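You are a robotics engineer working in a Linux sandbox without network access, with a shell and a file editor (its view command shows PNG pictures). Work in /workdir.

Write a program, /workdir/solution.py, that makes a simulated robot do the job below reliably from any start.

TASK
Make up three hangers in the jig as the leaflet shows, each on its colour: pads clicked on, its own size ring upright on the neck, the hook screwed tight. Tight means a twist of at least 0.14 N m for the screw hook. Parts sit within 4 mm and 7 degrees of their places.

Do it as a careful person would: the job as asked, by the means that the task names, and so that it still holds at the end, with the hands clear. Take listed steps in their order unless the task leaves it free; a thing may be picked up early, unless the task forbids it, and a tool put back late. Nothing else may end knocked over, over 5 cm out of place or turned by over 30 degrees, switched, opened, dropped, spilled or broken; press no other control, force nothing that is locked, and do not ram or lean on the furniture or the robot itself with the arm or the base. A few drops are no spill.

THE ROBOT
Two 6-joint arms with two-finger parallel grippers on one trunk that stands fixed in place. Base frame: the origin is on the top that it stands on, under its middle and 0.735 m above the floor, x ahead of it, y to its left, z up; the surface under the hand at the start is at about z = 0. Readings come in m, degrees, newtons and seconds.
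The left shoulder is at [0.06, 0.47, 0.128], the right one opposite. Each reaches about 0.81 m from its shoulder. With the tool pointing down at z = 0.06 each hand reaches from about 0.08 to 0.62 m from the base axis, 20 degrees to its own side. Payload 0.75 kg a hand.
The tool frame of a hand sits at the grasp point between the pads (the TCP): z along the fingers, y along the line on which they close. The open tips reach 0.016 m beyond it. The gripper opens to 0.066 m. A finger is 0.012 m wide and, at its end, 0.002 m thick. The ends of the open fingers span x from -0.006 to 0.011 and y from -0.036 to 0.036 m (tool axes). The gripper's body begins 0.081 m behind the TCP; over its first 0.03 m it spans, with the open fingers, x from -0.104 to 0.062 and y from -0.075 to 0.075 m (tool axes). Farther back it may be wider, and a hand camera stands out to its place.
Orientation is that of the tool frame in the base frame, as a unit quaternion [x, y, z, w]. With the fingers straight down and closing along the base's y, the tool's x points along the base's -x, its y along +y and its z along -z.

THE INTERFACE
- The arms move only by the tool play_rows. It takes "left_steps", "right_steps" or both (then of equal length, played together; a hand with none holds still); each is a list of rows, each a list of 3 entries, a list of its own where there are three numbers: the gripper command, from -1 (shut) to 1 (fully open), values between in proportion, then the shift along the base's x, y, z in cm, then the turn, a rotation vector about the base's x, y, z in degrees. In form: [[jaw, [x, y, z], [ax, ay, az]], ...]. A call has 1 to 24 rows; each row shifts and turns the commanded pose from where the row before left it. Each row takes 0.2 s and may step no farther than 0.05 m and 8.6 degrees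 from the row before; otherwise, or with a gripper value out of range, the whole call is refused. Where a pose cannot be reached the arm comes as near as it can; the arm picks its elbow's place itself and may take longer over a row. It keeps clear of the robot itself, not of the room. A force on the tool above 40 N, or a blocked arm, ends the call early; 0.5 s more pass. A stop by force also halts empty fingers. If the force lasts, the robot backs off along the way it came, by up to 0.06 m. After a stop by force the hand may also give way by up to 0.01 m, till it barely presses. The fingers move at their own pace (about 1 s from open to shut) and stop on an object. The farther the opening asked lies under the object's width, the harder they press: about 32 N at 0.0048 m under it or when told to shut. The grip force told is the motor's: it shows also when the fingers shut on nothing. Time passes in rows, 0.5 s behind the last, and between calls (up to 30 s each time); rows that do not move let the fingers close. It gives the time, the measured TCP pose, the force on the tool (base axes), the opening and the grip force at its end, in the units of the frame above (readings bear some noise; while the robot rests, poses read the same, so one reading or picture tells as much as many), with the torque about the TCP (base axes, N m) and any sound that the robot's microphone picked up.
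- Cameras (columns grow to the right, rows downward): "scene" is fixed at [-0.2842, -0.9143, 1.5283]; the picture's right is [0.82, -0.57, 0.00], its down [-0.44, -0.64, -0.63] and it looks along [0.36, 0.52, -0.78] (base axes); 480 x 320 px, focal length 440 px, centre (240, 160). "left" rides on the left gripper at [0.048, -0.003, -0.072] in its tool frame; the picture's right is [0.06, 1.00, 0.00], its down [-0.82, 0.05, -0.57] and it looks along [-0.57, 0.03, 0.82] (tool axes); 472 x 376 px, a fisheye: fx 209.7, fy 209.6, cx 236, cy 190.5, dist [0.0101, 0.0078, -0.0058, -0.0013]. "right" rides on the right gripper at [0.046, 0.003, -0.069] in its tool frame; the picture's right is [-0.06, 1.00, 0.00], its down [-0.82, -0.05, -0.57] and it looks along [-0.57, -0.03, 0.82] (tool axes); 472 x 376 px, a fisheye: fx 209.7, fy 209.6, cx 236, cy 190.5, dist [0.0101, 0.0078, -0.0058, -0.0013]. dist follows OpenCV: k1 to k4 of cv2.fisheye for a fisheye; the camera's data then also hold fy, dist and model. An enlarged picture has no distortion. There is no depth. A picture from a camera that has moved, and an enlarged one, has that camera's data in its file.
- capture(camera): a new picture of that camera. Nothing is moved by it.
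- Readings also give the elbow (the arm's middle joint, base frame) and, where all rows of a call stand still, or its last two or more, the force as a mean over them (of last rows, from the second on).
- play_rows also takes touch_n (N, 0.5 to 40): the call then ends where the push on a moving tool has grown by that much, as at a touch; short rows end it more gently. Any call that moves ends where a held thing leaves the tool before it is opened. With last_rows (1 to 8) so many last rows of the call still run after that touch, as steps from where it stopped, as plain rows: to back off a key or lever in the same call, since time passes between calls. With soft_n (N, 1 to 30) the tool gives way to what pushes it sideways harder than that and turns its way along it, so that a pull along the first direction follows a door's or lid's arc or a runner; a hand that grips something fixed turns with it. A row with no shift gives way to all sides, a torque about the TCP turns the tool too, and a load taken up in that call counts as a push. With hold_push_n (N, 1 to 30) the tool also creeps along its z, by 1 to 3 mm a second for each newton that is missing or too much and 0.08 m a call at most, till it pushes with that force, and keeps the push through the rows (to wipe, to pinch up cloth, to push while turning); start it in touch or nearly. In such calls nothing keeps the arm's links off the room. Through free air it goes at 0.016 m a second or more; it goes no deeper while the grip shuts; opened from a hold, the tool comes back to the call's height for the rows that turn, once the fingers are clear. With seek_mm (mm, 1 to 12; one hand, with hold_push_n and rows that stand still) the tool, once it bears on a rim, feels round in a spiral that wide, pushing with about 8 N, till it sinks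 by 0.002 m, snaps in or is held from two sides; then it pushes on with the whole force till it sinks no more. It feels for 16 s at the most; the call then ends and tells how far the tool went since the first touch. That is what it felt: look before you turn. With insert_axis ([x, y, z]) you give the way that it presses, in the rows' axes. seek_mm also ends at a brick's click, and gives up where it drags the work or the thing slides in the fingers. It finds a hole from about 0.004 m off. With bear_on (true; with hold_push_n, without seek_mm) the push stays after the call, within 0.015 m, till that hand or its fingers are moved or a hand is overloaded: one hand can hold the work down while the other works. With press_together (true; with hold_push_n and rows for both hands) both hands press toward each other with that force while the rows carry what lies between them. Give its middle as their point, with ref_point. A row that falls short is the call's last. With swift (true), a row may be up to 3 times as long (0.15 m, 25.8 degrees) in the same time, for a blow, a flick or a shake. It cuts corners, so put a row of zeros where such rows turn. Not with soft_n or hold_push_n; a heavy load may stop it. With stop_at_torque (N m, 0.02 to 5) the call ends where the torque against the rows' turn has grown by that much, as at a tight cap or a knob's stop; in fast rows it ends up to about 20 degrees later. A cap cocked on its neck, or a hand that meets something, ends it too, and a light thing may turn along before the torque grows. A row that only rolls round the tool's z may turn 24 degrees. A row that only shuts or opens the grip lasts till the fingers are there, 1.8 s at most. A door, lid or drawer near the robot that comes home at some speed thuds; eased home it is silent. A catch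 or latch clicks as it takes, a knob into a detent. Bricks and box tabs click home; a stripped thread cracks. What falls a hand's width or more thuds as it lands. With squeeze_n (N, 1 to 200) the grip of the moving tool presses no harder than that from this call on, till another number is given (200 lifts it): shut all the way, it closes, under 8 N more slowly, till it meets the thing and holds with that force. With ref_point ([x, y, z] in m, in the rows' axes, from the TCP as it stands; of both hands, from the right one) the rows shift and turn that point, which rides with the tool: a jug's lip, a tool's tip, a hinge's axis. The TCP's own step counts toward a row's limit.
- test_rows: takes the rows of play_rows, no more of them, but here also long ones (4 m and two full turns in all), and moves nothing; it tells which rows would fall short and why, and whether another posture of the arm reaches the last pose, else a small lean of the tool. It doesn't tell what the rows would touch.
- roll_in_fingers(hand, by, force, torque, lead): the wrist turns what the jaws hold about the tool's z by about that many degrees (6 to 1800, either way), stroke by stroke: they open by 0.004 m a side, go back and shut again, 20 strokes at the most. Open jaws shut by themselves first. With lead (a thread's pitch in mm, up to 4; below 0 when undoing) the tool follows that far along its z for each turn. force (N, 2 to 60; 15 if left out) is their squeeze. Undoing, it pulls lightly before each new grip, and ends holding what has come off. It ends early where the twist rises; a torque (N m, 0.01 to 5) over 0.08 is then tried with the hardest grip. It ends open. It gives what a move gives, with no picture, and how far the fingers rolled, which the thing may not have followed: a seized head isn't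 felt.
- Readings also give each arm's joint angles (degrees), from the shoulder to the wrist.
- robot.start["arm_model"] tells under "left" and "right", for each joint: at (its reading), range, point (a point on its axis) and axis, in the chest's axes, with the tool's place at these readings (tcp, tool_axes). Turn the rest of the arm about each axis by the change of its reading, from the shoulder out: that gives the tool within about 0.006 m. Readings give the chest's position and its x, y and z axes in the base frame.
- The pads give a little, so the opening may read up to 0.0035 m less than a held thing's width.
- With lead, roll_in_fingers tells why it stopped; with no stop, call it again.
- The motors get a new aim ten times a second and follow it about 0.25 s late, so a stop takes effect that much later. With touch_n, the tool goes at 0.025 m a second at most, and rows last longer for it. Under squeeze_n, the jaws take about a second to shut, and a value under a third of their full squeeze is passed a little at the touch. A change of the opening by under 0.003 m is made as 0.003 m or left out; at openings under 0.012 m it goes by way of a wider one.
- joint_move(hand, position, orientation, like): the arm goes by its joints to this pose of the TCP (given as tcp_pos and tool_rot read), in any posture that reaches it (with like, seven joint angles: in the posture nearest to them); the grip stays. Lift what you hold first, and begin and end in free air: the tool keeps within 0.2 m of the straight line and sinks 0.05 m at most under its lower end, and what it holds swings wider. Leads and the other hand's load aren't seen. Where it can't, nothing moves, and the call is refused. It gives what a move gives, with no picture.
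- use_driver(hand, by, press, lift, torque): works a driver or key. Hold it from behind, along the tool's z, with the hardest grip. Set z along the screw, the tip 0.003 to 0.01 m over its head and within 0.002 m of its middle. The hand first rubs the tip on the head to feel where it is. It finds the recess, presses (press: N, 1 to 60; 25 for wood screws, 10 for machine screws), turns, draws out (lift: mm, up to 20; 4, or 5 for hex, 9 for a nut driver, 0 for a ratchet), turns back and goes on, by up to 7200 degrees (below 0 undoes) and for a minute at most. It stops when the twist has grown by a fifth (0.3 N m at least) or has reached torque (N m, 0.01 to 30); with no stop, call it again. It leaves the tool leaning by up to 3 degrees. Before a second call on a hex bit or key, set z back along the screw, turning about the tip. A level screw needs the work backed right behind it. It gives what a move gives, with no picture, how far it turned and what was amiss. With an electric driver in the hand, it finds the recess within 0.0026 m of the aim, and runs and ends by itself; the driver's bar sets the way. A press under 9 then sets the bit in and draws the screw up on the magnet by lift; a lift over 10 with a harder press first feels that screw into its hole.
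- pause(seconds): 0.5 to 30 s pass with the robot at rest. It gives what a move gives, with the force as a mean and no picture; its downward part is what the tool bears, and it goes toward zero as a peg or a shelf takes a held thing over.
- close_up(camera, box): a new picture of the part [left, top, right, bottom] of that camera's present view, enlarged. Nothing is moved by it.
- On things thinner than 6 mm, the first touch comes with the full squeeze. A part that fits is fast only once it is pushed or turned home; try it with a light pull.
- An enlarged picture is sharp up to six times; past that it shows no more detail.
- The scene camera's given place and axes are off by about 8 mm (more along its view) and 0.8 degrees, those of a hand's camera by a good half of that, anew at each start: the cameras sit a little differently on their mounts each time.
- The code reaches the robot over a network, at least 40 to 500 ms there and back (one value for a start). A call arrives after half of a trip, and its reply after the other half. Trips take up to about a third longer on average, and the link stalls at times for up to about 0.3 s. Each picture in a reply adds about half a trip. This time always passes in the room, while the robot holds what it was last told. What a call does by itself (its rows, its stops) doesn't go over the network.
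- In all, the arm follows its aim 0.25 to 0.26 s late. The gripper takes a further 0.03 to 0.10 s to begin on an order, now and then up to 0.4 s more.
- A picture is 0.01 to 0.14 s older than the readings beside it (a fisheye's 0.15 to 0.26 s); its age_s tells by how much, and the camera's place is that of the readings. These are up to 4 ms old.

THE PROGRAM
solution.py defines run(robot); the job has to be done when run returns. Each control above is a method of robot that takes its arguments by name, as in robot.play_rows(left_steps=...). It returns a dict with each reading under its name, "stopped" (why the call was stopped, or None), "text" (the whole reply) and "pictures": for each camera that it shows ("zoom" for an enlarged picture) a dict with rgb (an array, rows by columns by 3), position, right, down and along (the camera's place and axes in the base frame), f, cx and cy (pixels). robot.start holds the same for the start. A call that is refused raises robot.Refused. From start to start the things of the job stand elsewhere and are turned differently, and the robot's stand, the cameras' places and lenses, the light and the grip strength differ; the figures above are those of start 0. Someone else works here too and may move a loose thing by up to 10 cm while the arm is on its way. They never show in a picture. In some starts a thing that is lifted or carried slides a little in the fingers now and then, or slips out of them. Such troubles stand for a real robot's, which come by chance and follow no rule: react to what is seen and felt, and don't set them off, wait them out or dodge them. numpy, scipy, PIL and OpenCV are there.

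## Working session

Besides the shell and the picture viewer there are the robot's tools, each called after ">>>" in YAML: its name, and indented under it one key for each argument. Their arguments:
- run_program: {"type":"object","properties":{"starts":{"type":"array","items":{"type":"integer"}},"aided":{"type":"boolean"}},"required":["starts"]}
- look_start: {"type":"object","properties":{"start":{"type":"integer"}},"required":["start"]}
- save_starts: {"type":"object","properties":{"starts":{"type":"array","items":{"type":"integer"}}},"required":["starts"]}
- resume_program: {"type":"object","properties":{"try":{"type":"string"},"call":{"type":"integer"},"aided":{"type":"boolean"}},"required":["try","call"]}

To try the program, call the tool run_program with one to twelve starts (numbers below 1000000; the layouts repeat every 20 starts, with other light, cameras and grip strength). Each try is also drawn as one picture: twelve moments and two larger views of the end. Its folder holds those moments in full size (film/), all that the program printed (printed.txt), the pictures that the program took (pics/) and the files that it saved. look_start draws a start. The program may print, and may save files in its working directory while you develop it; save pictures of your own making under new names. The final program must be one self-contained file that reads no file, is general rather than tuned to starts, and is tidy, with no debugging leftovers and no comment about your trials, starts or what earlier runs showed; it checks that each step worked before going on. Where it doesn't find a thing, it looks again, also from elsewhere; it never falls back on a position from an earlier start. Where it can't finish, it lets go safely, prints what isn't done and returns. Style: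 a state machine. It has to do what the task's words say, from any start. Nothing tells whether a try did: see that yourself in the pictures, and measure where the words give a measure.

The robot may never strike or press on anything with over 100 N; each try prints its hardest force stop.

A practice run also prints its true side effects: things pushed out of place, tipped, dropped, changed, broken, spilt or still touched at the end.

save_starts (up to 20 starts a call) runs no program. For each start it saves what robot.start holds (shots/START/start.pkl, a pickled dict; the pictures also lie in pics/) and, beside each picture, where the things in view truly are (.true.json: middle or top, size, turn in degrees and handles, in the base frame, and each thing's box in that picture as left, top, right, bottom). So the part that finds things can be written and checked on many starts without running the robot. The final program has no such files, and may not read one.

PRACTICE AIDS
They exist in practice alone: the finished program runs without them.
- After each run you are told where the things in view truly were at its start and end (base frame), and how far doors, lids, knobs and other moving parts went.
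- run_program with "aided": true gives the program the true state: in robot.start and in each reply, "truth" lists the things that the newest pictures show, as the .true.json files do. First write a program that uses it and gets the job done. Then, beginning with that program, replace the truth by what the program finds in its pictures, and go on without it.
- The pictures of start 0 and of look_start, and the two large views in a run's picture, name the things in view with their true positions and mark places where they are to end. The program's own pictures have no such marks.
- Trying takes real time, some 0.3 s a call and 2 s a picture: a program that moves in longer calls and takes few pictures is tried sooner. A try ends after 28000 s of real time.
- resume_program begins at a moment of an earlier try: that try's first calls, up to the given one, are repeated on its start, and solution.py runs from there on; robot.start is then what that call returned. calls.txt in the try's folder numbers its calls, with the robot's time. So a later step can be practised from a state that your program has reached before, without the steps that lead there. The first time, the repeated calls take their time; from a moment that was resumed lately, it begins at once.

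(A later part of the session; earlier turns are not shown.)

```bash
cd /workdir; cat src/i_find.py; diff old/src_final_b/f_arm.py src/f_arm.py; diff old/src_final_b/k_job.py src/k_job.py; df -h /workdir | tail -1; ls runs | tail -40
```

```text
from h_kinds import *  # DEV


# ---------------------------------------------------------------------------------------------
# Hints of parts in a picture
# ---------------------------------------------------------------------------------------------

CELL = 1.25 * MM
WHY = [[(6, 9), (7.6, 4.2), (9.3, 9)], [(7.6, 4.2), (7.6, 0.4)]]
LETTERING = {
    YELLOW: [[(0.9, 6.5), (0.9, 7.8), (2.4, 8.7), (4, 7.8), (4, 6), (1, 2.5), (0.9, 0.8), (4.3, 0.8)], *WHY],
    RED: [[(3.5, 0.4), (3.5, 9), (2.9, 9), (0.6, 2.5), (4.5, 2.5)], *WHY],
    BLUE: [[(4, 7.2), (4, 8), (2.5, 8.7), (0.9, 7.8), (0.9, 1.6), (2.5, 0.7), (4.1, 1.6), (4.1, 4.3), (2.8, 5),
            (0.9, 4.3)], *WHY]}


class Overhead:
    """What a view shows of the table round a spot, redrawn as seen from straight above."""

    SIZE = 360

    def __init__(self, view, spot, height):
        steps = (np.arange(self.SIZE) - self.SIZE / 2) * CELL
        self.points = np.stack(np.broadcast_arrays(spot[0] + steps, spot[1] + steps[:, None], height), -1)
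        pixels = view.pixels(self.points)
        self.rgb = view.colours(pixels)
        self.clear = view.shows(pixels) & (np.linalg.norm((self.points - spot)[..., :2], axis=-1) < 0.2)

    def leave_out(self, hidden):
        """Blanks what a test of points finds hidden."""
        coarse = self.points[1::3, 1::3]
        blank = hidden(coarse.reshape(-1, 3)).reshape(coarse.shape[:2])
        self.clear &= ~blank.repeat(3, 0).repeat(3, 1)

    def matches(self, field, patterns, least, allowed=True):
        """Where a field of complex values agrees with one of the patterns: the spot and the pattern."""
        spectrum = np.fft.fft2((field * self.clear).astype(np.complex64))
        scores = []
        for points, values in patterns:
            kernel = np.zeros(field.shape, np.complex64)
            np.add.at(kernel, tuple(np.rint(points / CELL).astype(int).T[::-1]), values / len(values))
            scores.append(np.fft.ifft2(spectrum * np.fft.fft2(kernel).conj()).real)
        best = np.max(scores, 0)
        peaks = np.argwhere((best == cv2.dilate(best, np.ones((21, 21)))) & (best > least) & self.clear & allowed)
        peaks = sorted(map(tuple, peaks), key=lambda peak: -best[peak])[:8]
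        return [(self.points[peak], int(np.argmax([score[peak] for score in scores]))) for peak in peaks]

    def pads(self):
        """Pale patches of a pad's outline: their spots, each with the ways the pad may be turned."""
        yaws = range(0, 180, 15)
        patterns = [trace(pad_plan()[[*range(40), 0]], spin(Z * yaw)) for yaw in yaws]
        slopes = gradient(tint(self.rgb, PALE))
        red, _, blue = np.moveaxis(cv2.blur(self.rgb, (13, 13)), -1, 0)
        cream = (red > 0.95 * blue) & (red < 1.6 * blue) & (blue > 1.12 * np.median(blue[self.clear]))
        return [(spot, [turn(Z * yaws[n]) @ rest[:3, :3] for rest in PAD_KIND.rests])
                for spot, n in self.matches(blurred(-slopes / (np.abs(slopes) + 0.02), 1), patterns, 0.33, cream)]

    def hooks(self):
        """Thin lines of a hook's form: their spots, each with the way the hook is turned."""
        turns = [turn(Z * yaw) @ rest[:3, :3] for rest in HOOK_KIND.rests for yaw in range(0, 360, 8)]
        patterns = []
        for rotation in turns:
            place = pose(rotation=rotation) @ pose(-HOOK_KIND.middle)
            lines = trace(np.vstack([-Z * STUB, wire_path()]), place), trace([(-10, 0, 1.5), (10, 0, 1.5)], place)
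            points, rights = map(np.concatenate, zip(*lines))
            patterns.append((points, rights ** 2))
        shade = (100 * np.log((self.rgb[..., 2] + 22) / 22)).astype(np.uint8)
        slopes = gradient((shade - cv2.medianBlur(shade, 11).astype(np.float32)) / 100) ** 2
        field = blurred(slopes, 1.2) / (blurred(np.abs(slopes), 1.2).real + 0.003)
        return [(spot, [turns[n]]) for spot, n in self.matches(field, patterns, 0.44)]


def blurred(field, sigma):
    real, imaginary = (cv2.GaussianBlur(np.float32(part), (0, 0), sigma) for part in (field.real, field.imag))
    return real + 1j * imaginary


def gradient(image):
    image = cv2.GaussianBlur(image, (0, 0), 0.6)
    return (cv2.Sobel(image, cv2.CV_32F, 1, 0) + 1j * cv2.Sobel(image, cv2.CV_32F, 0, 1)) / 4


def trace(corners, place):
    """Points along a line on a shape as seen from above, and the direction to the right of each."""
    flat = put(place, np.asarray(corners) * MM)[:, :2]
    points, rights = [], []
    for a, b in zip(flat, flat[1:]):
        count = math.ceil(norm(b - a) / CELL)
        points += list(np.linspace(a, b, count, endpoint=False))
        rights += [-1j * complex(*unit(b - a))] * count
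    return np.array(points), np.array(rights)


def hanger_places(view, blob, ground):
    """The poses of a hanger whose ends are those of a patch of its colour."""
    flat = view.on_level(blob, np.median(ground.level(view.on_level(blob, 0.04))) + 14 * MM)
    along = flat @ np.linalg.svd(flat - flat.mean(0), full_matrices=False)[2][0]
    if not 0.2 < np.ptp(along) < 0.33:
        return []
    first, last = flat[along < along.min() + 8 * MM].mean(0), flat[along > along.max() - 8 * MM].mean(0)
    way = unit(last - first)
    middles = [(first + last) / 2] + [first + 0.136 * way, last - 0.136 * way] * int(np.ptp(along) < 0.265)
    upright, flat = (rest[:3, :3] for rest in HANGER_KIND.rests)
    return [pose(middle, turn(Z * heading(way)) @ rotation) @ pose(-Z * 14 * MM)
            for middle in middles for rotation in (upright, flat, turn(Z * 180) @ flat)]


def hook_score(fit, scale):
    """How well the worst stretches of a hook show: by their rims, and as grey bands that stand out.

    The rim of polished wire mirrors what lies behind it, so that its edges alone tell too little.
    """
    outline = fit.outlines[0]
    height = outline.local[:, 2] / MM
    radius = np.where(height < 0, 3, WIRE)[:, None]
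    steps = (np.linspace(-1, 1, 23) * (radius + 2.3) - radius) * MM * scale
    line = outline.pixels[:, None] + steps[..., None] * outline.across[:, None]
    rgb = np.mean([outline.view.colours(line + t * MM * scale * outline.along[:, None]) for t in (-0.3, 0, 0.3)], 0)
    shade = np.log(rgb.sum(2) + 30)
    sides, inner = np.stack([shade[:, :4], shade[:, -4:]], 1), shade[:, 7:-7]
    contrast = np.maximum(inner.max(1) - sides.mean(2).max(1), sides.mean(2).min(1) - inner.min(1))
    gleam = rgb[np.arange(len(rgb)), 7 + inner.argmax(1)]
    band = (contrast > 0.06 + np.ptp(sides, axis=2).min(1)) & (np.ptp(gleam, axis=1) < 0.15 * (gleam.sum(1) + 30))

    def shares(found, stretches):
        chosen = [(height > low) & (height < high) for low, high in stretches]
        return sorted(found[rows].mean() for rows in chosen if rows.sum() > 6) or [0.0]

    return (0.65 * shares(fit.misses < max(0.9 * MM * scale, 1.5), ((-13, 32), (32, 80)))[0]
            + 0.35 * np.mean(shares(band, ((-11, -1), (6, 21), (23, 35), (35, 80)))[:2]))


def lettering_sense(view, ring):
    """1 where a view shows the ring's lettering upright, -1 where upside down, 0 where it cannot tell."""
    step = 0.25
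    label = np.zeros((44, 48), np.float32)
    for stroke in LETTERING[ring.colour]:
        cv2.polylines(label, [np.int32((np.multiply(stroke, (1, -1)) + (0.9, 10.1)) / step)], False, 1, 6)
    label = cv2.GaussianBlur(label, (0, 0), 1.2)
    around = np.arange(0, 7.5, step / RING_RADIUS)
    outward = np.column_stack([np.cos(around), np.sin(around), 0 * around])
    heights = np.arange(RING_TOP - 0.8, 0.7, -step)
    wall = put(ring.place, (outward * RING_RADIUS + heights[:, None, None] * Z) * MM)
    pixels = view.pixels(wall)
    seen = (unit(view.frame[:3, 3] - wall) * (outward @ ring.place[:3, :3].T)).sum(-1) > 0.2
    seen &= view.shows(pixels) & ~view.screened(wall.reshape(-1, 3)).reshape(seen.shape)
    whole = cv2.matchTemplate(np.float32(seen), np.ones_like(label), cv2.TM_CCORR) > 0.92 * label.size
    ink = np.float32(-tint(view.colours(pixels), ring.colour))
    up, down = ((cv2.matchTemplate(ink, np.ascontiguousarray(form), cv2.TM_CCOEFF_NORMED) * whole).max()
                for form in (label, label[::-1, ::-1]))
    return int(np.sign(up - down)) if max(up, down) > 0.6 and abs(up - down) > 0.12 else 0


# ---------------------------------------------------------------------------------------------
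# What stands where
# ---------------------------------------------------------------------------------------------

class Scene:
    def __init__(self, arms):
        left, right = (arm.kinematics.shoulder[:3, 3] for arm in arms)
        base = pose((left + right) / 2 * (X + Y), turn(Z * (heading(left - right) - 90)))
        bench = Room([(BENCH, np.eye(4))])
        self.supports = bench, bench.trimmed()
        self.ground = Room([(SURROUNDINGS, np.eye(4)), (STAND, base @ pose(-X * SHOULDERS["left"]))], bench)
        self.parts = []

    def items(self, *without):
        return [(part.shape, part.place) for part in self.parts if part not in without]

    def room(self, *without):
        return Room(self.items(*without), self.ground)

    def lacks(self, kind, colour):
        known = sum(part.kind is kind and part.colour == colour for part in self.parts)
        return known < kind.count / len(kind.shapes)

    def missing(self):
        return [(kind, colour) for kind in KINDS for colour in kind.shapes if self.lacks(kind, colour)]

    def hidden(self, view, points):
        """Which points lie behind or within things that are known."""
        hidden = view.screened(points)
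        for shape, place in [(SURROUNDINGS, np.eye(4)), *self.items()]:
            back = inv(place)
            hidden |= shape.blocks(put(back, points), put(back, view.frame[:3, 3]), 2 * MM)
        return hidden

    def match(self, view, part, places, shift, tilt, reach, loose=False, axes=None, favour=0.0):
        """Fits a part from each of the poses, and moves it to the best fit if that is good.

        shift (m) and tilt (degrees) are the doubt of the poses, in the given axes or the world's;
        reach (m) is the width of the search; favour, by how much a fit that is turned from the first pose has to win.
        A loose part is expected to be at rest on what stands below. A pad has the same outline
        either way up, so of its poses the one that accounts for more edges is preferred.
        """
        kind, first = part.kind, places[0]
        scale = view.focal[0] / norm(put(first, kind.middle) - view.frame[:3, 3])
        reaches = [max(reach * scale / 2 ** n, 3) for n in range(5) if n < 3 or reach * scale / 2 ** n > 2]
        spread = np.concatenate([np.broadcast_to(shift, 3), np.broadcast_to(tilt, 3)])
        near = [(other.shape, other.place) for other in self.parts
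                if other is not part and norm(other.centre - first[:3, 3]) < 0.2]

        def fitted(place, reaches, pitch=5, spread=spread):
            pivot = pose(put(place, kind.middle), axes)
            fit = Fit([view], [(part.shape, inv(pivot) @ place)], pivot, spread, reaches, near, pitch=pitch)
            fit.place = tidy(fit.motion @ place)
            fit.score = fit.share if fit.count < 25 or kind is not HOOK_KIND else hook_score(fit, scale)
            fit.good = fit.score > kind.least_share and fit.count > 24
            fit.rank = fit.score + 0.3 * math.log(fit.count + 1) * (loose and kind is PAD_KIND and fit.good)
            fit.rank -= favour * min(gap(fit.place, first)[1] / 15, 1)
            return fit

        if len(places) > 3:
            rough = sorted((fitted(place, reaches[:3], 12) for place in places), key=lambda fit: -fit.rank)
            places, reaches = [fit.place for fit in rough[:3]], reaches[1:]
        fit = max((fitted(place, reaches) for place in places), key=lambda fit: fit.rank)
        if loose and kind is not HANGER_KIND:
            places = [self.resting(view, kind, fit.place[:3, :3], put(fit.place, kind.middle), support)
                      for support in self.supports]
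            level = np.array([2 * MM, 2 * MM, 0.15 * MM, 0.4, 0.4, 6])
            rested = max((fitted(place, reaches[-3:], spread=level) for place in places), key=lambda fit: fit.score)
            fit = rested if rested.score > fit.score - 0.08 else fit
        fit.view, fit.scale = view, scale
        if fit.good:
            part.place, part.seen_from = fit.place, view.frame[:3, 3]
        return fit

    def confirm(self, view, part):
        """Finds a loose part again, whose distance the last view may have misjudged. Tells whether it is there."""
        kind, places, sight = part.kind, [part.place], unit(part.centre - part.seen_from)
        if kind is PAD_KIND and abs(part.place[2, 2]) > 0.8:
            places.append(part.place @ about(kind.middle, turn(X * 180)))
        fit = self.match(view, part, places, 3 * MM, 6, 5 * MM, True)
        if fit.score < kind.least_share + 0.15:
            places = [pose(sight * depth * MM) @ places[0] for depth in (-15, -10, -5, 5, 10, 15)]
            deeper = self.match(view, part, places, 3 * MM, 6, 5 * MM, True)
            fit = deeper if deeper.score > max(fit.score + 0.08, kind.least_share + 0.08) else fit
        part.place = fit.place if fit.good else part.place
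        return fit.good

    def resting(self, view, kind, rotation, spot, room):
        """The pose at rest of a part whose middle a view shows in line with a spot."""
        pixel = view.pixels(spot)
        place = kind.laid(rotation, spot * (X + Y) + Z * room.level(spot))
        for _ in range(2):
            centre = view.on_level(pixel, put(place, kind.middle)[2])
            place = kind.settled(pose(centre, rotation) @ pose(-kind.middle), room)
        return place

    def stands_out(self, fit):
        """Whether a fit holds on the edges that no known thing accounts for."""
        known = [Outline(fit.view, *item, pitch=2).pixels for item in [(BENCH, np.eye(4)), *self.items()]]
        new = cKDTree(np.vstack(known)).query(fit.outlines[0].pixels)[0] > 2.5 * MM * fit.scale
        return (fit.misses[new] < 1.5).sum() > 0.4 * (new.sum() + 1)

    def examine(self, arm, kind, colour, places, view=None):
        """Looks closely at what may be a part. If it is one, and a new one, takes it in and returns it."""
        part = Part(kind, colour, places[0])
        if not self.lacks(kind, colour) or self.hidden(view or arm.view, put(places[0], kind.points)).mean() > 0.35:
            return None
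        view = view or arm.look(np.vstack([put(place, kind.hull) for place in places]))
        fit = self.match(view, part, places, 5 * MM, 8, 14 * MM if kind is HANGER_KIND else 6 * MM, True)
        if (not fit.good or self.hidden(view, put(part.place, kind.points)).mean() > 0.5
                or kind is PAD_KIND and not self.stands_out(fit)):
            return None
        self.parts.append(part)
        self.read_top(view, part)
        return part

    def read_top(self, view, part):
        if not part.top_known:
            sense = lettering_sense(view, part)
            part.top_known = sense != 0
            if sense < 0:
                part.place = part.place @ about(part.kind.middle, turn(X * 180))

    def paint_of(self, view, colour, bridge):
        """The patches of a colour that nothing known accounts for, joined over gaps of so many pixels."""
        mask = painted(cv2.GaussianBlur(view.rgb.astype(np.float32), (0, 0), 0.8), colour)
        pixels = np.argwhere(mask)[:, ::-1]
        on_plate = np.abs(view.on_level(pixels, PLATE_TOP * MM) / MM - X * PATCHES[colour] * PITCH)
        known = self.hidden(view, view.on_level(pixels, 0)) | (on_plate[:, :2] < (23, 48)).all(1)
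        mask[tuple(pixels[known | ~view.shows(pixels)].T[::-1])] = False
        joined = blobs(cv2.dilate(np.uint8(mask), np.ones((bridge, bridge))), 1)
        patches = [blob[mask[blob[:, 1], blob[:, 0]]] for blob in joined]
        return sorted((patch for patch in patches if len(patch) > 40), key=len, reverse=True)

    def search(self, arm, spot, heights):
        """Looks, from where the arm is, for the missing parts round a spot, at about these heights."""
        whole = arm.overview(self.items())
        for colour in PATCHES:
            for bridge in (5, 31):
                for blob in self.paint_of(whole, colour, bridge)[:2] * self.lacks(HANGER_KIND, colour):
                    places = hanger_places(whole, blob, self.supports[0])
                    if places:
                        self.examine(arm, HANGER_KIND, colour, places, whole)
        room = Room(self.items(), self.supports[0])
        turns = [np.eye(3)] + [turn(Z * yaw) @ turn(X * 90) for yaw in range(0, 180, 30)]
        for colour in PATCHES:
            for blob in self.paint_of(whole, colour, 3) * self.lacks(RING_KIND, colour):
                flat = whole.on_level(blob, 15 * MM)
                middle = (flat.min(0) + flat.max(0)) / 2
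                if 18 * MM < np.ptp(flat, axis=0).max() < 45 * MM and norm(middle - spot) < 0.24:
                    places = [self.resting(whole, RING_KIND, rotation, middle, room) for rotation in turns]
                    tilted = [about(put(places[0], RING_KIND.middle), turn(turn(Z * yaw) @ X * 33)) @ places[0]
                              for yaw in range(0, 360, 60)]
                    self.examine(arm, RING_KIND, colour, places + tilted)
        if self.lacks(PAD_KIND, ANY) or self.lacks(HOOK_KIND, ANY):
            for view, height in itertools.product((arm.look(spot[None], 260), whole), heights):
                overhead = Overhead(view, spot, height)
                for kind, hints in ((PAD_KIND, overhead.pads), (HOOK_KIND, overhead.hooks)):
                    if self.lacks(kind, ANY):
                        overhead.leave_out(lambda points: self.hidden(view, points))
                        for middle, turns in hints():
                            self.examine(arm, kind, ANY, [self.resting(view, kind, r, middle, room) for r in turns])
            self.search_sockets(arm, whole, spot)

    def search_sockets(self, arm, view, spot):
        """A hook that stands in a socket hides the socket's wooden top."""
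        for x, y in SOCKETS:
            top = np.array([x, y, SOCKET_TOP]) * MM
            rim = top + circle(6.5, 0, 12) * MM
            pixels = view.pixels(rim)
            if norm(top - spot) < 0.2 and view.shows(pixels).all() and not self.hidden(view, rim).any():
                red, _, blue = view.colours(pixels[None])[0].T
                if np.median(red / (blue + 1)) < 1.7:
                    self.examine(arm, HOOK_KIND, ANY, [pose(top, turn(Z * yaw)) for yaw in range(0, 360, 20)])
178,179c178,179
<     def swivel(self, motion):
<         """Turns the aim by a small motion of the world, so that the tool goes on pressing as it does."""
---
>     def rock(self, motion):
>         """Turns the aim by a small motion of the world and back, so that the tool goes on pressing as it does."""
182c182,183
<         return self.play([solve(blend(told, goal, share)) for share in (0.2, 0.4, 0.6, 0.8, 1, 1)])
---
>         shares = (*np.linspace(0, 1, 7)[1:], 1, *np.linspace(1, -0.1, 9), -0.1)
>         return self.play([solve(blend(told, goal, share)) for share in shares])
57a58,67
>     def yaw(self, place):
>         return heading((inv(self.place) @ place)[:3, 0])
> 
>     def height(self, place):
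>         return (inv(self.place) @ place)[2, 3]
> 
>     def at(self, height, yaw):
>         """A pose on the seat's axis."""
>         return self.place @ pose(Z * height, turn(Z * yaw))
> 
317a328
>         parts = [part for part in parts if seat.misfit(part.place)[0] < 0.02] or parts
321c332
<             goals = np.array([lifted(seat.place, THREAD_DEPTH) @ spin(Z * yaw) for yaw in yaws])
---
>             goals = np.array([seat.at(THREAD_DEPTH, yaw) for yaw in yaws])
437,438c448
<         yaw = heading((inv(seat.place) @ self.move.goal)[:3, 0])
<         return self.tool_for(seat.place @ spin(Z * yaw))
---
>         return self.tool_for(seat.at(0, seat.yaw(self.move.goal)))
470,471c480
<         yaw = heading((inv(seat.place) @ part.place)[:3, 0])
<         part.place = seat.place @ pose(Z * THREAD_DEPTH * (part.kind is HOOK_KIND), turn(Z * yaw))
---
>         part.place = seat.at(THREAD_DEPTH * (part.kind is HOOK_KIND), seat.yaw(part.place))
480c489
<         return put(inv(self.seat.place) @ self.arm.tool, self.held[:3, 3])[2]
---
>         return self.seat.height(self.arm.tool @ self.held)
491c500,504
<         """Turns a hook a little way in under pressure: at the very start of its thread a touch can free it again."""
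---
>         """Turns the hand back and forth under pressure, so that the thread catches with the hook in line.
> 
>         A hook gets tight facing as it did when it caught. One that has caught stays put while the fingers slip
>         back, and is then turned in. One that has not goes along, and catches on its way forward.
>         """
494,495c507,508
<         for degrees in (13, 8):
<             motion = about(put(arm.tool, self.held[:3, 3]), turn(Z * -degrees))
---
>         for degrees in (20, 12):
>             motion = about(put(arm.tool, self.held[:3, 3]), turn(Z * degrees))
497,498c510,511
<                 arm.swivel(motion)
<                 part.place = arm.tool @ self.held
---
>                 part.place = inv(motion) @ part.place
>                 arm.rock(motion)
589c602
<         yaw, height = heading((inv(seat.place) @ hook.place)[:3, 0]), put(inv(seat.place), hook.place[:3, 3])[2]
---
>         yaw, height = seat.yaw(hook.place), seat.height(hook.place)
591c604
<             hook.place = seat.place @ pose(Z * max(height, 0), turn(Z * yaw))
---
>             hook.place = seat.at(max(height, 0), yaw)
/dev/vda        252G   31G   52G  38% /
073_start98
074_start98
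075_start84
076_start84
077_start78
078_start110
078_start111
078_start112
078_start113
078_start114
078_start115
078_start116
078_start117
078_start118
078_start119
079_start110
080_start116
081_start112
082_start112
083_start110
084_start116
085_start110
086_start116
087_start98
088_start98
089_start98
090_start98
091_start120
091_start121
091_start122
091_start123
091_start124
091_start125
091_start126
091_start127
091_start128
091_start129
091_start130
091_start132
092_start98
```

```bash
cd /workdir; cat dev/picof.py dev/tile.py dev/hooks.py; python3 dev/picof.py 091_start125 670 672 675 680 685 690 694 697 700; sed -n 665,712p runs/091_start125/calls.txt | cut -c1-150
```

```text
import glob,os,sys
def pics(run):
    L=[l.split() for l in open(f'/workdir/runs/{run}/calls.txt') if l[0].isdigit()]
    calls=[int(l[0]) for l in L if l[3] in('capture','close_up')]
    fs=sorted(glob.glob(f'/workdir/runs/{run}/pics/*.png'),key=lambda f:int(os.path.basename(f).split('_')[0]))
    fs=[f for f in fs if not os.path.basename(f).startswith('000')]
    assert len(calls)==len(fs),(len(calls),len(fs))
    return dict(zip(calls,fs))
if __name__=='__main__':
    p=pics(sys.argv[1]); print(*[p[int(c)] for c in sys.argv[2:]])
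import sys,cv2,numpy as np
def tile(files,out,cols=3,rot=False,scale=1.0,label=True):
    ims=[]
    for f in files:
        im=cv2.imread(f) if isinstance(f,str) else f
        if rot: im=im[::-1,::-1].copy()
        if scale!=1: im=cv2.resize(im,None,fx=scale,fy=scale,interpolation=cv2.INTER_CUBIC if scale>1 else cv2.INTER_AREA)
        if label and isinstance(f,str): cv2.putText(im,f.split('/')[-1][:-4],(4,14),0,0.5,(0,255,0),1)
        ims.append(im)
    h=max(i.shape[0] for i in ims); w=max(i.shape[1] for i in ims)
    cols=min(cols,len(ims)); rows=-(-len(ims)//cols)
    o=np.zeros((rows*h,cols*w,3),np.uint8)
    for k,i in enumerate(ims): o[k//cols*h:k//cols*h+i.shape[0],k%cols*w:k%cols*w+i.shape[1]]=i
    cv2.imwrite(out,o)
if __name__=='__main__':
    import argparse
    a=argparse.ArgumentParser(); a.add_argument('files',nargs='+'); a.add_argument('-o',default='/workdir/view/t.png'); a.add_argument('-c',type=int,default=3); a.add_argument('-r',action='store_true'); a.add_argument('-s',type=float,default=1)
    a=a.parse_args(); tile(a.files,a.o,a.c,a.r,a.s)
import sys,re,json,glob,numpy as np
for run in sys.argv[1:]:
    L=[l.split() for l in open(f'/workdir/runs/{run}/calls.txt') if l[0].isdigit()]
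    code={'play_rows':'p','joint_move':'j','capture':'c','close_up':'z'}
    s=''.join(code.get(l[3],'?') for l in L)
    for m in re.finditer(r'(?:p{6,}j){4,}',s):
        a=m.start(); k=max(s.rfind(x,0,a) for x in('pzpp','pzzpp'))-3
        t=[float(l[1]) for l in L[k+2:k+9]]
        z=glob.glob(f'/workdir/runs/{run}/pics/{k+5:03d}_zoom.json')
        print(run,'dip ends',k+4,s[k:k+12],np.round(np.diff(t),1),'strokes',m.group().count('j'),np.round(json.load(open(z[0]))['position'],2) if z else '')
665 848.5 s play_rows
666 848.6 s close_up
667 849.5 s joint_move
668 853.2 s play_rows
669 854.0 s joint_move
670 854.1 s close_up
671 855.4 s play_rows
672 857.0 s play_rows
673 858.3 s play_rows
674 859.7 s play_rows
675 860.7 s joint_move
676 865.4 s play_rows
677 866.2 s joint_move
678 866.3 s capture
679 866.5 s close_up
680 867.9 s play_rows
681 869.3 s play_rows
682 871.0 s play_rows
683 872.2 s play_rows
684 873.2 s play_rows
685 874.6 s play_rows
686 874.7 s close_up
687 875.7 s joint_move
688 881.1 s play_rows
689 882.0 s play_rows
690 882.8 s joint_move
691 882.9 s capture
692 883.1 s close_up
693 884.8 s play_rows
694 886.8 s play_rows
695 886.9 s close_up
696 891.3 s play_rows
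697 892.5 s play_rows
698 893.9 s play_rows
699 894.0 s capture
700 894.4 s close_up
701 896.0 s joint_move
702 901.7 s play_rows
703 903.3 s play_rows
704 904.2 s joint_move
705 905.0 s joint_move
706 909.3 s play_rows
707 910.1 s joint_move
708 910.2 s capture
709 911.4 s play_rows
710 913.0 s play_rows
711 914.2 s play_rows
712 920.3 s play_rowsTraceback (most recent call last):
  File "/workdir/dev/picof.py", line 10, in <module>
    p=pics(sys.argv[1]); print(*[p[int(c)] for c in sys.argv[2:]])
                                 ~^^^^^^^^
KeyError: 672
```

```bash
cd /workdir; python3 dev/tile.py $(python3 dev/picof.py 091_start125 670 678 679 686 691 692 695 699 700) -c 3 -s 0.9; python3 -c "
import cv2;print(cv2.imread('/workdir/view/t.png').shape)"
```

```text
(1275, 1275, 3)
```

View /workdir/view/t.png

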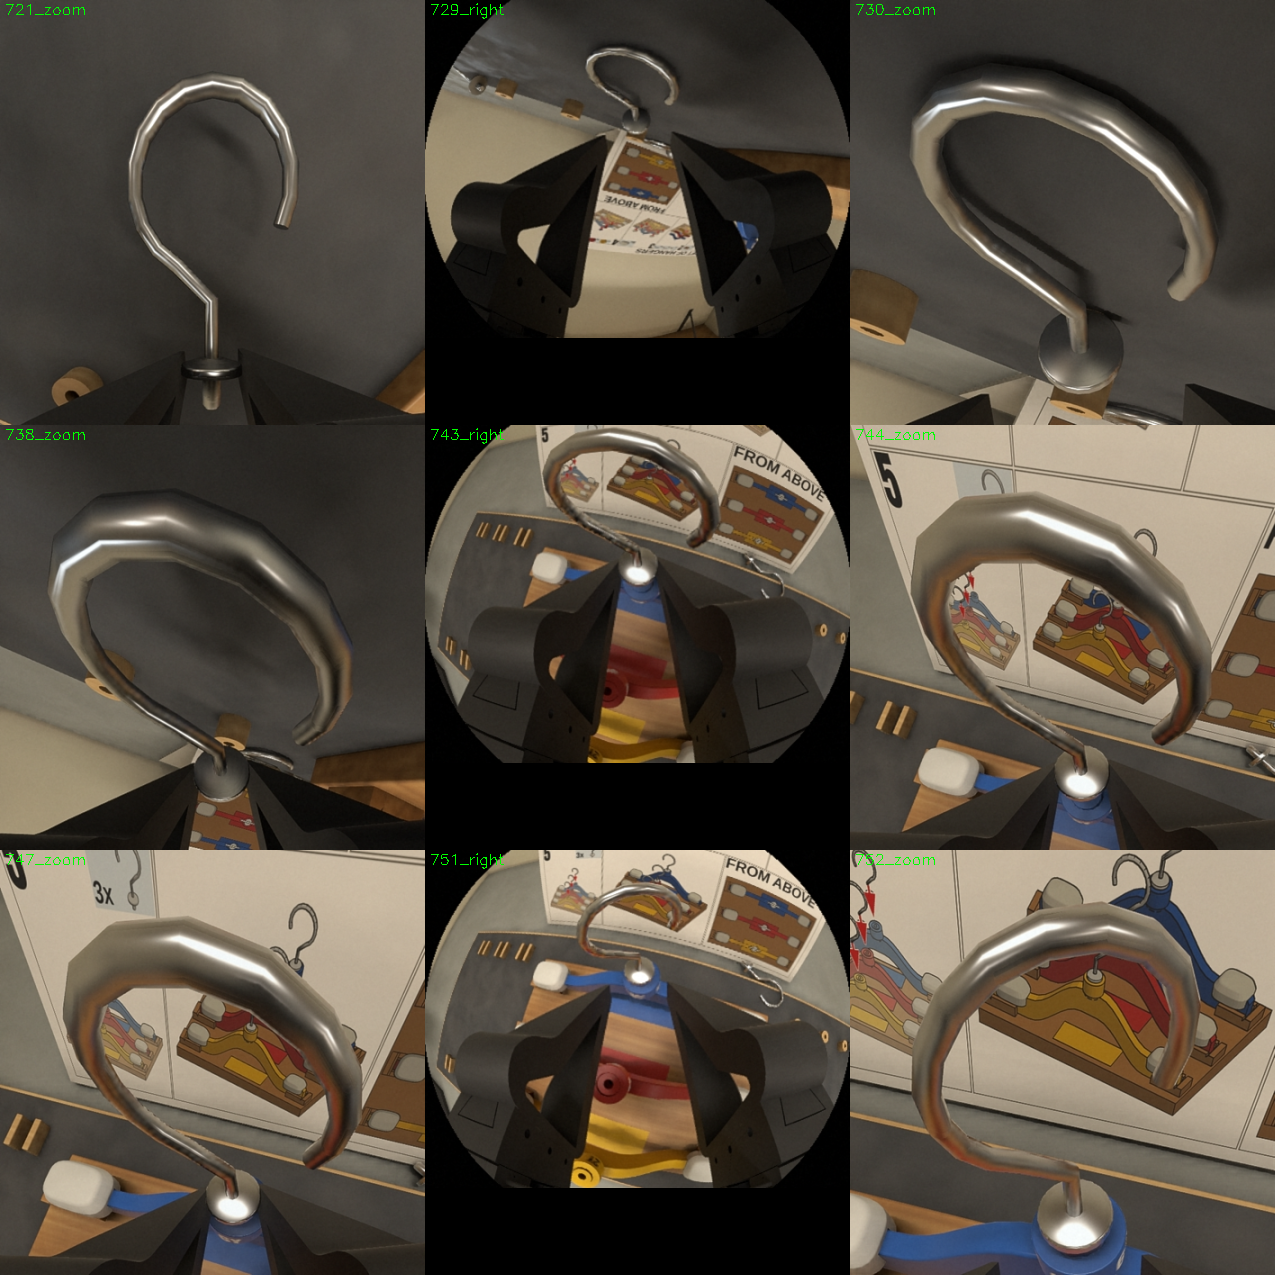

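```bash
cd /workdir; cat src/b_vision.py; cat dev/lib.py; cat dev/ed.py
```

```text
from a_geometry import *  # DEV


# ---------------------------------------------------------------------------------------------
# Pictures, and the fitting of shapes to their edges
# ---------------------------------------------------------------------------------------------

class View:
    """A picture. Its frame has x to the right, y down and z along the line of sight."""

    def __init__(self, picture):
        self.rgb = np.asarray(picture["rgb"])
        self.frame = pose(picture["position"], Rotation.from_matrix(np.column_stack(
            [picture["right"], picture["down"], picture["along"]])).as_matrix())
        self.focal = np.array([picture["f"], picture.get("fy", picture["f"])])
        self.middle = np.array([picture["cx"], picture["cy"]]) - 0.5
        self.dist = np.asarray(picture["dist"]) if picture.get("model") == "fisheye" else None
        self.height, self.width = self.rgb.shape[:2]
        self.screens = []

    def bend(self, theta):
        return theta * (1 + sum(k * theta ** (2 * n + 2) for n, k in enumerate(self.dist)))

    def project(self, local):
        """Pixels of points that are given in the camera's frame."""
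        if self.dist is None:
            scale = 1 / np.maximum(local[..., 2], 1e-4)
        else:
            radius = np.maximum(np.hypot(local[..., 0], local[..., 1]), 1e-9)
            scale = self.bend(np.minimum(np.arctan2(radius, local[..., 2]), 1.4)) / radius
        return local[..., :2] * scale[..., None] * self.focal + self.middle

    def pixels(self, points):
        return self.project(put(inv(self.frame), points))

    def rays(self, pixels):
        """Directions in the base frame."""
        flat = (np.asarray(pixels, float) - self.middle) / self.focal
        depth = np.ones(flat.shape[:-1])
        if self.dist is not None:
            radius = np.maximum(np.linalg.norm(flat, axis=-1), 1e-9)
            theta = radius.copy()
            for _ in range(4):
                theta = np.minimum(theta + radius - self.bend(theta), 1.45)
            depth = radius / np.tan(theta)
        return unit(np.concatenate([flat, depth[..., None]], -1)) @ self.frame[:3, :3].T

    def on_level(self, pixels, height):
        rays = self.rays(pixels)
        eye = self.frame[:3, 3]
        return eye + rays * ((height - eye[2]) / np.minimum(rays[..., 2:], -0.05))

    def shows(self, pixels, border=3):
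        inside = ((pixels > border) & (pixels < [self.width - 1 - border, self.height - 1 - border]))
        inside = inside.all(-1)
        if self.dist is not None:
            offset = pixels - self.middle
            inside &= (np.linalg.norm(offset, axis=-1) < 226 - border) & (offset[..., 1] < 135)
        return inside

    def screened(self, points):
        """Which points (base frame) lie behind what rides with the camera."""
        hidden = np.zeros(len(points), bool)
        for shape, place, grow in self.screens:
            back = inv(self.frame @ place)
            hidden |= shape.blocks(put(back, points), put(back, self.frame[:3, 3]), grow)
        return hidden

    def colours(self, pixels):
        pixels = pixels.astype(np.float32)
        return cv2.remap(self.rgb.astype(np.float32), pixels[..., 0], pixels[..., 1],
                         cv2.INTER_LINEAR, borderMode=cv2.BORDER_REPLICATE)


def tint(rgb, colour):
    """A measure that is higher on a thing of that colour than round it."""
    r, g, b = rgb[..., 0], rgb[..., 1], rgb[..., 2]
    total = r + g + b + 30
    if colour == PALE:
        return 0.3 * np.log(b + 10) - 0.5 * np.abs(r - b) / total
    if colour == DARK:
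        return -0.35 * np.log(total)
    if colour == WOOD:
        return (r - b) / total + 0.15 * np.log(total)
    if colour == YELLOW:
        return 1.5 * (g - b) / total + 0.05 * np.log(total)
    return (r - g) / total if colour == RED else (b - r) / total


class Outline:
    """The edges of a placed shape that a view should show."""

    def __init__(self, view, shape, place, others=(), pitch=5.0, only=None):
        self.view = view
        samples = shape.samples if only is None else shape.samples[only(shape.samples[:, :3])]
        eye = put(inv(place), view.frame[:3, 3])
        sight = unit(eye - samples[:, :3])
        face_a, face_b = (samples[:, 6:9] * sight).sum(1), (samples[:, 9:12] * sight).sum(1)
        creased = samples[:, 13]
        rim = ((face_a > 0) != (face_b > 0)) & (creased < 2)
        keep = rim | ((creased == 1) & (np.minimum(face_a, face_b) > 0.08))
        keep |= (creased == 2) & (face_a > 0.15)
        samples, rim = samples[keep], rim[keep] | (creased[keep] == 2)
        points = put(place, samples[:, :3])
        pixels = view.pixels(points)
        along = view.pixels(points + samples[:, 3:6] @ place[:3, :3].T * 1e-5) - pixels
        length = np.linalg.norm(along, axis=1) * 1e5 * samples[:, 14]
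        keep = np.flatnonzero(view.shows(pixels) & ((points - view.frame[:3, 3]) @ view.frame[:3, 2] > 0.01))
        keep = keep[np.diff(np.floor(np.cumsum(np.minimum(length[keep] / pitch, 1)) + 0.5), prepend=0) > 0]
        keep = keep[~view.screened(points[keep])]
        for other, where in ((shape, place), *others):
            back = inv(where)
            keep = keep[~other.blocks(put(back, points[keep]), put(back, view.frame[:3, 3]), -0.25 * MM)]
        samples = samples[keep]
        self.local, self.pixels, self.along = samples[:, :3], pixels[keep], unit(along[keep])
        outward = (samples[:, 6:9] * (samples[:, 13:14] < 2) + samples[:, 9:12]) @ place[:3, :3].T
        across = self.along[:, ::-1] * [1, -1]
        sense = ((view.pixels(points[keep] + outward * 1e-5) - self.pixels) * across).sum(1)
        self.across = across * np.where(sense < 0, -1, 1)[:, None]
        self.colour = np.where(rim[keep], samples[:, 12], ANY)
        scale = view.focal[0] * MM / norm(eye)
        self.calm = int(np.clip(2.2 * scale + 2, 4, 14)) if METAL in self.colour else 0

    def find(self, reach):
        """Notes the three best edges across each sample: their offsets and strengths."""
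        stride = max(1.0, reach / 14)
        count = math.ceil(reach / stride) + 4
        steps = np.arange(-count, count + 1 + self.calm) * stride
        self.offsets = self.strengths = np.zeros((0, 3))
        if not len(self.pixels):
            return
        line = self.pixels[:, None] + steps[:, None] * self.across[:, None]
        taps = np.array([-1.5, 0, 1.5]) * stride
        rgb = self.view.colours(np.concatenate([line + t * self.along[:, None] for t in taps]))
        rgb = rgb.reshape(3, len(line), -1, 3).mean(0)
        inner, outer = (rgb[:, :-4] + rgb[:, 1:-3]) / 2, (rgb[:, 3:-1] + rgb[:, 4:]) / 2
        step = 0.35 * np.linalg.norm(np.log((inner + 10) / (outer + 10)), axis=2) / math.sqrt(3)
        for colour in np.unique(self.colour[self.colour != ANY]):
            rows = self.colour == colour
            if colour != METAL:
                signed = tint(inner[rows], colour) - tint(outer[rows], colour)
                step[rows] = np.maximum(signed, 0.6 * step[rows]) if colour == PALE else signed
        middle = step[:, 1:-1]
        peaks = np.where((middle >= step[:, :-2]) & (middle > step[:, 2:]), middle, 0)
        if self.calm:
            # Polished metal has strong edges within it; its rim is the one with none farther out.
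            beyond = np.max([np.roll(middle, -k, 1) for k in range(3, self.calm + 1)], 0)
            rims = 0.015 + 0.1 * (peaks / (peaks + 0.03) - beyond / (beyond + 0.03) - 0.1)
            peaks = np.where((self.colour == METAL)[:, None], rims, peaks)
            peaks[:, -self.calm:] = 0
        peaks *= self.view.shows(line[:, 3:-3], 1)
        best = np.argsort(-peaks, 1)[:, :3]
        rows = np.arange(len(line))[:, None]
        window = rgb[rows[..., None], best[..., None] + np.arange(7)]
        first, last = window[:, :, :2].mean(2), window[:, :, -2:].mean(2)
        change = (first - last)[:, :, None]
        share = ((window - last[:, :, None]) * change).sum(3) / ((change * change).sum(3) + 1e-6)
        shift = np.clip(share[:, :, 1:-1].clip(-0.1, 1.1).sum(2) - 2.5, -1.5, 1.5)
        self.offsets = steps[best + 3] + shift * stride
        self.strengths = np.clip((peaks[rows, best] - 0.015) / 0.07, 0, 1)


class Fit:
    """Moves a pivot, and the shapes that ride on it, till their edges lie on those in the views.

    spread holds the doubt of the first guess, along (m) and about (degrees) the pivot's axes.
    reaches are the widths of the search in pixels, one for each round. parts lists the shapes
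    with their poses on the pivot, or gives that list for a view.
    """

    def __init__(self, views, parts, pivot, spread, reaches, others=(), only=None, pitch=5.0):
        sigma = np.concatenate([spread[:3], np.radians(spread[3:])])
        self.pivot = pivot = tidy(pivot)
        for reach in reaches:
            self.outlines = []
            for view in views:
                riders = parts(view) if callable(parts) else parts
                placed = [(shape, self.pivot @ place) for shape, place in riders]
                for n, (shape, place) in enumerate(placed):
                    rest = [*placed[:n], *placed[n + 1:], *others]
                    outline = Outline(view, shape, place, rest, pitch, only)
                    outline.find(reach)
                    outline.riding = put(riders[n][1], outline.local)
                    self.outlines.append(outline)
            self.count = sum(len(outline.pixels) for outline in self.outlines)
            self.share, self.doubt = 0.0, np.diag(sigma ** 2)
            self.misses = np.full(self.count, np.inf)
            if self.count < 8:
                break
            self.settle(pivot, sigma, reach)
        self.motion = self.pivot @ inv(pivot)

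    def shifts(self, pivot):
        return np.concatenate([((o.view.pixels(put(pivot, o.riding)) - o.pixels) * o.across).sum(1)
                               for o in self.outlines])

    def settle(self, start, sigma, reach):
        offsets = np.concatenate([outline.offsets for outline in self.outlines])
        strengths = np.concatenate([outline.strengths for outline in self.outlines])
        origin = self.pivot
        slope = np.column_stack([self.shifts(origin @ nudge(step)) for step in np.eye(6) * 1e-5]) * 1e5
        moved = inv(start) @ origin
        before = np.concatenate([moved[:3, 3], np.radians(turn_of(moved))])
        change = np.zeros(6)
        for width in np.geomspace(max(reach / 2, 1), max(reach / 10, 0.6), 10):
            miss = offsets - (slope @ change)[:, None]
            weight = strengths * np.exp(-0.5 * (miss / width) ** 2)
            weight /= weight.sum(1, keepdims=True) + 0.1
            scale = 1 / (4 * width ** 2)
            normal = scale * (slope.T * weight.sum(1)) @ slope + np.diag(sigma ** -2.0)
            pull = scale * slope.T @ (weight * miss).sum(1) - (before + change) / sigma ** 2
            change += np.linalg.solve(normal, pull)
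        self.pivot = origin @ nudge(change)
        self.doubt = np.linalg.inv(normal)
        self.misses = np.where(strengths > 0.25, np.abs(miss), np.inf).min(1)
        self.share = float(np.mean(self.misses < max(1.5, reach / 5)))
"""Development helpers: logging robot wrapper and simple motion."""
import pickle, os, math, time
import numpy as np
from scipy.spatial.transform import Rotation as Rot
DOWN=np.array([[-1.,0,0],[0,1,0],[0,0,-1]])
def Rz(d): return Rot.from_euler('z',d,degrees=True).as_matrix()
def Ry(d): return Rot.from_euler('y',d,degrees=True).as_matrix()
def Rx(d): return Rot.from_euler('x',d,degrees=True).as_matrix()
def rv(R): return Rot.from_matrix(R).as_rotvec(degrees=True)
def ex(v): return Rot.from_rotvec(v,degrees=True).as_matrix()
def tool(yaw=0,pitch=0,roll=0):
    """pitch>0 leans the fingers away from the camera side (forward at yaw 0)."""
    return Rz(yaw)@Ry(-pitch)@Rx(roll)@DOWN
class Log:
    def __init__(s,robot):
        s.robot=robot; s.start=robot.start; s.Refused=robot.Refused; s.n=0; s.last=dict(robot.start)
        s.f=open('log.pkl','wb'); s.tag=''
        pickle.dump(('start',{},robot.start,'',time.time()),s.f)
    def __getattr__(s,name):
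        def call(**kw):
            r=getattr(s.robot,name)(**kw); s.n+=1
            if 'time' in r: s.last=r
            pickle.dump((name,kw,r,s.tag,time.time()),s.f); s.f.flush()
            return r
        return call
def readlog(run):
    import glob
    p=glob.glob(f'/workdir/runs/{run:03d}_*/log.pkl')[0] if isinstance(run,int) else f'/workdir/runs/{run[0]:03d}_start{run[1]}/log.pkl' if isinstance(run,tuple) else run
    out=[]
    with open(p,'rb') as f:
        while True:
            try: out.append(pickle.load(f))
            except (EOFError,pickle.UnpicklingError): break
    return out
class Arm:
    def __init__(s,rb,side):
        s.rb=rb; s.side=side; s.p,s.R=s.meas(); s.jaw=1.0
    def meas(s):
        r=s.rb.last
        return np.array(r[s.side+'_tcp_pos']),Rot.from_quat(r[s.side+'_tool_rot']).as_matrix()
    def get(s,k): return s.rb.last[s.side+'_'+k]
    def go(s,p=None,R=None,jaw=None,step=0.035,astep=7.,still=0,**kw):
        p=s.p if p is None else np.array(p,float); R=s.R if R is None else R
        if jaw is not None: s.jaw=jaw
        d=p-s.p; a=rv(R@s.R.T)
        n=max(1,int(math.ceil(max(np.linalg.norm(d)/step,np.linalg.norm(a)/astep))))
        rows=[[s.jaw,list(map(float,d*100/n)),list(map(float,a/n))]]*n+[[s.jaw,[0,0,0],[0,0,0]]]*still
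        for i in range(0,len(rows),24):
            r=s.rb.play_rows(**{s.side+'_steps':rows[i:i+24]},**kw)
            if r['stopped']: break
        s.p,s.R=p,R
        if r['stopped']:
            print('stopped',s.rb.n,r['stopped']); s.p,s.R=s.meas()
        return r
    def err(s):
        p,R=s.meas(); return np.round((p-s.p)*1000,1),np.round(rv(R@s.R.T),1)
    def cap(s): return s.rb.capture(camera=s.side)['pictures'][s.side]
    def zoom(s,box): return s.rb.close_up(camera=s.side,box=[int(b) for b in box])['pictures']['zoom']
def project(pic,P):
    P=np.atleast_2d(P)-pic['position']
    c=np.stack([P@pic['right'],P@pic['down'],P@pic['along']],1)
    if pic.get('model')=='fisheye':
        r=np.hypot(c[:,0],c[:,1]); t=np.arctan2(r,c[:,2]); k=pic['dist']
        td=t*(1+k[0]*t**2+k[1]*t**4+k[2]*t**6+k[3]*t**8)
        return np.stack([pic['cx']+pic['f']*td*c[:,0]/r,pic['cy']+pic['fy']*td*c[:,1]/r],1)
    return np.stack([pic['cx']+pic['f']*c[:,0]/c[:,2],pic['cy']+pic['f']*c[:,1]/c[:,2]],1)
UP=np.hypot(0.05955,0.3); BEND=math.degrees(math.atan2(0.05955,0.3))
LO=np.array([-175,-104,2,-175,-105,-175.]); HI=np.array([175,70,178,175,126,175.])
def sgn(side): return 1. if side=='right' else -1.
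def shoulder(side): return np.array([0.06,-0.47*sgn(side),0.128])
def joints(side,r):
    q=np.delete(np.array(r[side+'_joint angles'],float),2); q[[0,3,5]]*=sgn(side); return q
def fk(side,q):
    A=Rz(q[0]); B=A@Ry(q[1]); C=B@Ry(q[2]); R=C@Rz(q[3])@Ry(q[4])@Rz(q[5])
    return shoulder(side)+B@[0.05955,0,0.3]+C@[0,0,0.3]+R@[0,0,0.1997],R
def ik(side,p,R,like=None):
    w=p-R[:,2]*0.1997-shoulder(side); r=np.hypot(w[0],w[1]); d=np.linalg.norm(w)
    c=(d*d-UP*UP-0.09)/(2*UP*0.3)
    if abs(c)>1: return None
    e=math.acos(c); q1=math.degrees(math.atan2(w[1],w[0]))
    q2=math.degrees(math.atan2(r,w[2])-math.atan2(0.3*math.sin(e),UP+0.3*c))-BEND; q3=math.degrees(e)+BEND
    M=(Rz(q1)@Ry(q2+q3)).T@R
    q5=math.degrees(math.acos(np.clip(M[2,2],-1,1)))
    return np.array([q1,q2,q3,math.degrees(math.atan2(M[1,2],M[0,2])),q5,math.degrees(math.atan2(M[2,1],-M[2,0]))])
def qrows(A,qs):
    rows=[]
    for q in qs:
        p,R=fk(A.side,q); rows.append([A.jaw,list(map(float,(p-A.p)*100)),list(map(float,rv(R@A.R.T)))]); A.p,A.R=p,R
    return rows
def qplay(A,qs,**kw):
    rows=qrows(A,qs)
    for i in range(0,len(rows),24):
        r=A.rb.play_rows(**{A.side+'_steps':rows[i:i+24]},**kw)
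        if r['stopped'] or 'out of reach' in r['text']: print('PROBLEM',A.rb.n,r['stopped'],[k for k in r if 'reach' in k])
    return r
def qgo(A,q,still=3,**kw):
    q0=ik(A.side,A.p,A.R); n=max(1,int(np.ceil(np.abs(q-q0).max()/5)))
    while True:
        qs=[q0+(q-q0)*k/n for k in range(n+1)]; T=[fk(A.side,x) for x in qs]
        if all(np.linalg.norm(a[0]-b[0])<0.04 and np.linalg.norm(rv(a[1]@b[1].T))<8 for a,b in zip(T,T[1:])): break
        n+=1
    return qplay(A,qs[1:]+[q]*still,**kw)
def edit(name,*pairs):
    p='/workdir/src/'+name+'.py'; s=open(p).read()
    for pair in pairs:
        if len(pair)==2:
            a,b=pair; assert s.count(a)==1,(name,s.count(a),a[:70]); s=s.replace(a,b)
        else:
            a,z,b=pair; assert s.count(a)==1,(name,s.count(a),a[:70]); i=s.index(a); j=s.index(z,i+1); s=s[:i]+b+s[j:]
    open(p,'w').write(s)
```

```bash
cd /workdir; ls runs/091_start129 runs/091_start129/film; cat src/e_kinematics.py | sed -n 115,209p
```

```text
runs/091_start129:
calls.txt
film
film.png
pics
printed.txt
solution.py

runs/091_start129/film:
00_0s.png
01_109s.png
02_236s.png
03_570s.png
04_960s.png
05_1309s.png
06_1981s.png
07_2565s.png
08_3151s.png
09_3875s.png
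10_4523s.png
11_5454s.png
    def learn(self, joints, tool, doubt):
        self.sightings.append((joints, tool, np.linalg.inv(doubt + np.diag(self.SCATTER ** 2))))
        joints, tools, weights = map(np.array, zip(*self.sightings))
        for attempt in range(4 if len(joints) < 12 else 2):
            misses, slopes = differences(self.tool(joints), tools), self.slopes(joints)
            surprise = np.einsum("ni,nij,nj->n", misses, weights, misses)
            trust = 1 / (1 + surprise / 20) if attempt or len(joints) >= 12 else np.ones(len(joints))
            weighted = np.swapaxes(slopes, 1, 2) @ (weights * trust[:, None, None])
            self.doubt = np.linalg.inv((weighted @ slopes).sum(0) + self.first_weight)
            self.values = self.values + self.doubt @ (
                (weighted @ misses[..., None]).sum(0)[:, 0] - self.first_weight @ (self.values - self.first_values))


# ---------------------------------------------------------------------------------------------
# Keeping clear of things
# ---------------------------------------------------------------------------------------------

def crate(low, high, spacing):
    """Points all over a box, in m, from sizes in mm."""
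    axes = [np.linspace(a, b, math.ceil((b - a) / spacing) + 1) for a, b in zip(low, high)]
    points = np.stack(np.meshgrid(*axes), -1).reshape(-1, 3)
    return points[(np.isclose(points, low) | np.isclose(points, high)).any(1)] * MM


def finger_points():
    """Points on the finger that lies towards +y, from its inner face at the tip."""
    sections = np.array([(16, -1.5, 8.5, 0, 1.6), (-30, -18, 17.5, 4.6, 22), (-55, -29, 34, 6, 30),
                         (-81, -24, 22, 6, 30)])
    rows = []
    for z in (16, 12, 8, 3, -2, -8, -14, -21, -29, -37, -46, -55, -66):
        low, high, inner, outer = (np.interp(-z, -sections[:, 0], sections[:, n]) for n in range(1, 5))
        rows += [(x, y, z) for x in np.linspace(low, high, math.ceil((high - low) / 9) + 1)
                 for y in np.linspace(inner, outer, math.ceil((outer - inner) / 9) + 1)]
    return np.array(rows) * MM


FINGER_POINTS = finger_points()
BODY_POINTS = np.vstack([crate((-23, -75, -108), (23, 75, -81), 16), crate((-34, -30, -135), (34, 30, -85), 20),
                         crate((-104, -23, -135), (-50, 23, -84), 18), crate((42, -10, -88), (62, 10, -66), 22)])


class Room:
    """The height of everything that stands on the table."""

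    CELL = 2 * MM
    CORNER = np.array([-0.5, -0.76])
    SIZE = (500, 760)

    def __init__(self, items, ground=None):
        self.heights = np.zeros(self.SIZE, np.float32) if ground is None else ground.heights.copy()
        self.widened = {}
        for shape, place in items:
            for lump in shape.lumps:
                self.stamp(lump, place)

    def cells(self, points):
        cells = np.rint((points[..., :2] - self.CORNER) / self.CELL).astype(int)
        return cells[..., 0].clip(0, self.SIZE[0] - 1), cells[..., 1].clip(0, self.SIZE[1] - 1)

    def stamp(self, lump, place):
        window = tuple(slice(max(c.min() - 1, 0), c.max() + 2) for c in self.cells(put(place, lump.points)))
        x, y = (self.CORNER[n] + np.arange(self.SIZE[n])[window[n]] * self.CELL for n in (0, 1))
        normals = lump.planes[:, :3] @ place[:3, :3].T
        room = normals @ place[:3, 3] - lump.planes[:, 3] + np.hypot(normals[:, 0], normals[:, 1]) * self.CELL / 2
        rise = np.where(np.abs(normals[:, 2]) < 1e-6, 1e-6, normals[:, 2])
        levels = (room - x[:, None, None] * normals[:, 0] - y[:, None] * normals[:, 1]) / rise
        top = np.minimum(levels[..., rise > 0].min(-1), put(place, lump.points)[:, 2].max())
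        solid = top >= levels[..., rise < 0].max(-1)
        self.heights[window] = np.maximum(self.heights[window], np.where(solid, top, 0))

    def level(self, points, radius=0.0):
        """The greatest height within a radius of each point."""
        cells = round(radius / self.CELL)
        if cells not in self.widened:
            form = cv2.MORPH_ELLIPSE if 1 < cells < 8 else cv2.MORPH_RECT
            self.widened[cells] = cv2.dilate(self.heights, cv2.getStructuringElement(form, (2 * cells + 1,) * 2))
        return self.widened[cells][self.cells(points)]

    def trimmed(self):
        """The same room with all its edges set back a little."""
        room = Room([])
        room.heights = cv2.erode(self.heights, np.ones((5, 5)))
        return room

    def headroom(self, tools, points, radius):
        """How far points that ride on each pose stay above things."""
        spots = points @ np.swapaxes(tools[..., :3, :3], -1, -2) + tools[..., None, :3, 3]
        return (spots[..., 2] - self.level(spots, radius)).min(-1)

    def admits(self, tools, opening, margin, under=None):
        """Whether the hand is clear at each pose: by margin to the sides, by under below the fingers."""
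        finger = FINGER_POINTS + Y * opening / 2
        under = margin if under is None else under
        return ((self.headroom(tools, np.vstack([finger, finger * [1, -1, 1]]), margin) > under)
                & (self.headroom(tools, BODY_POINTS, margin + 7 * MM) > margin + 2 * MM))
```

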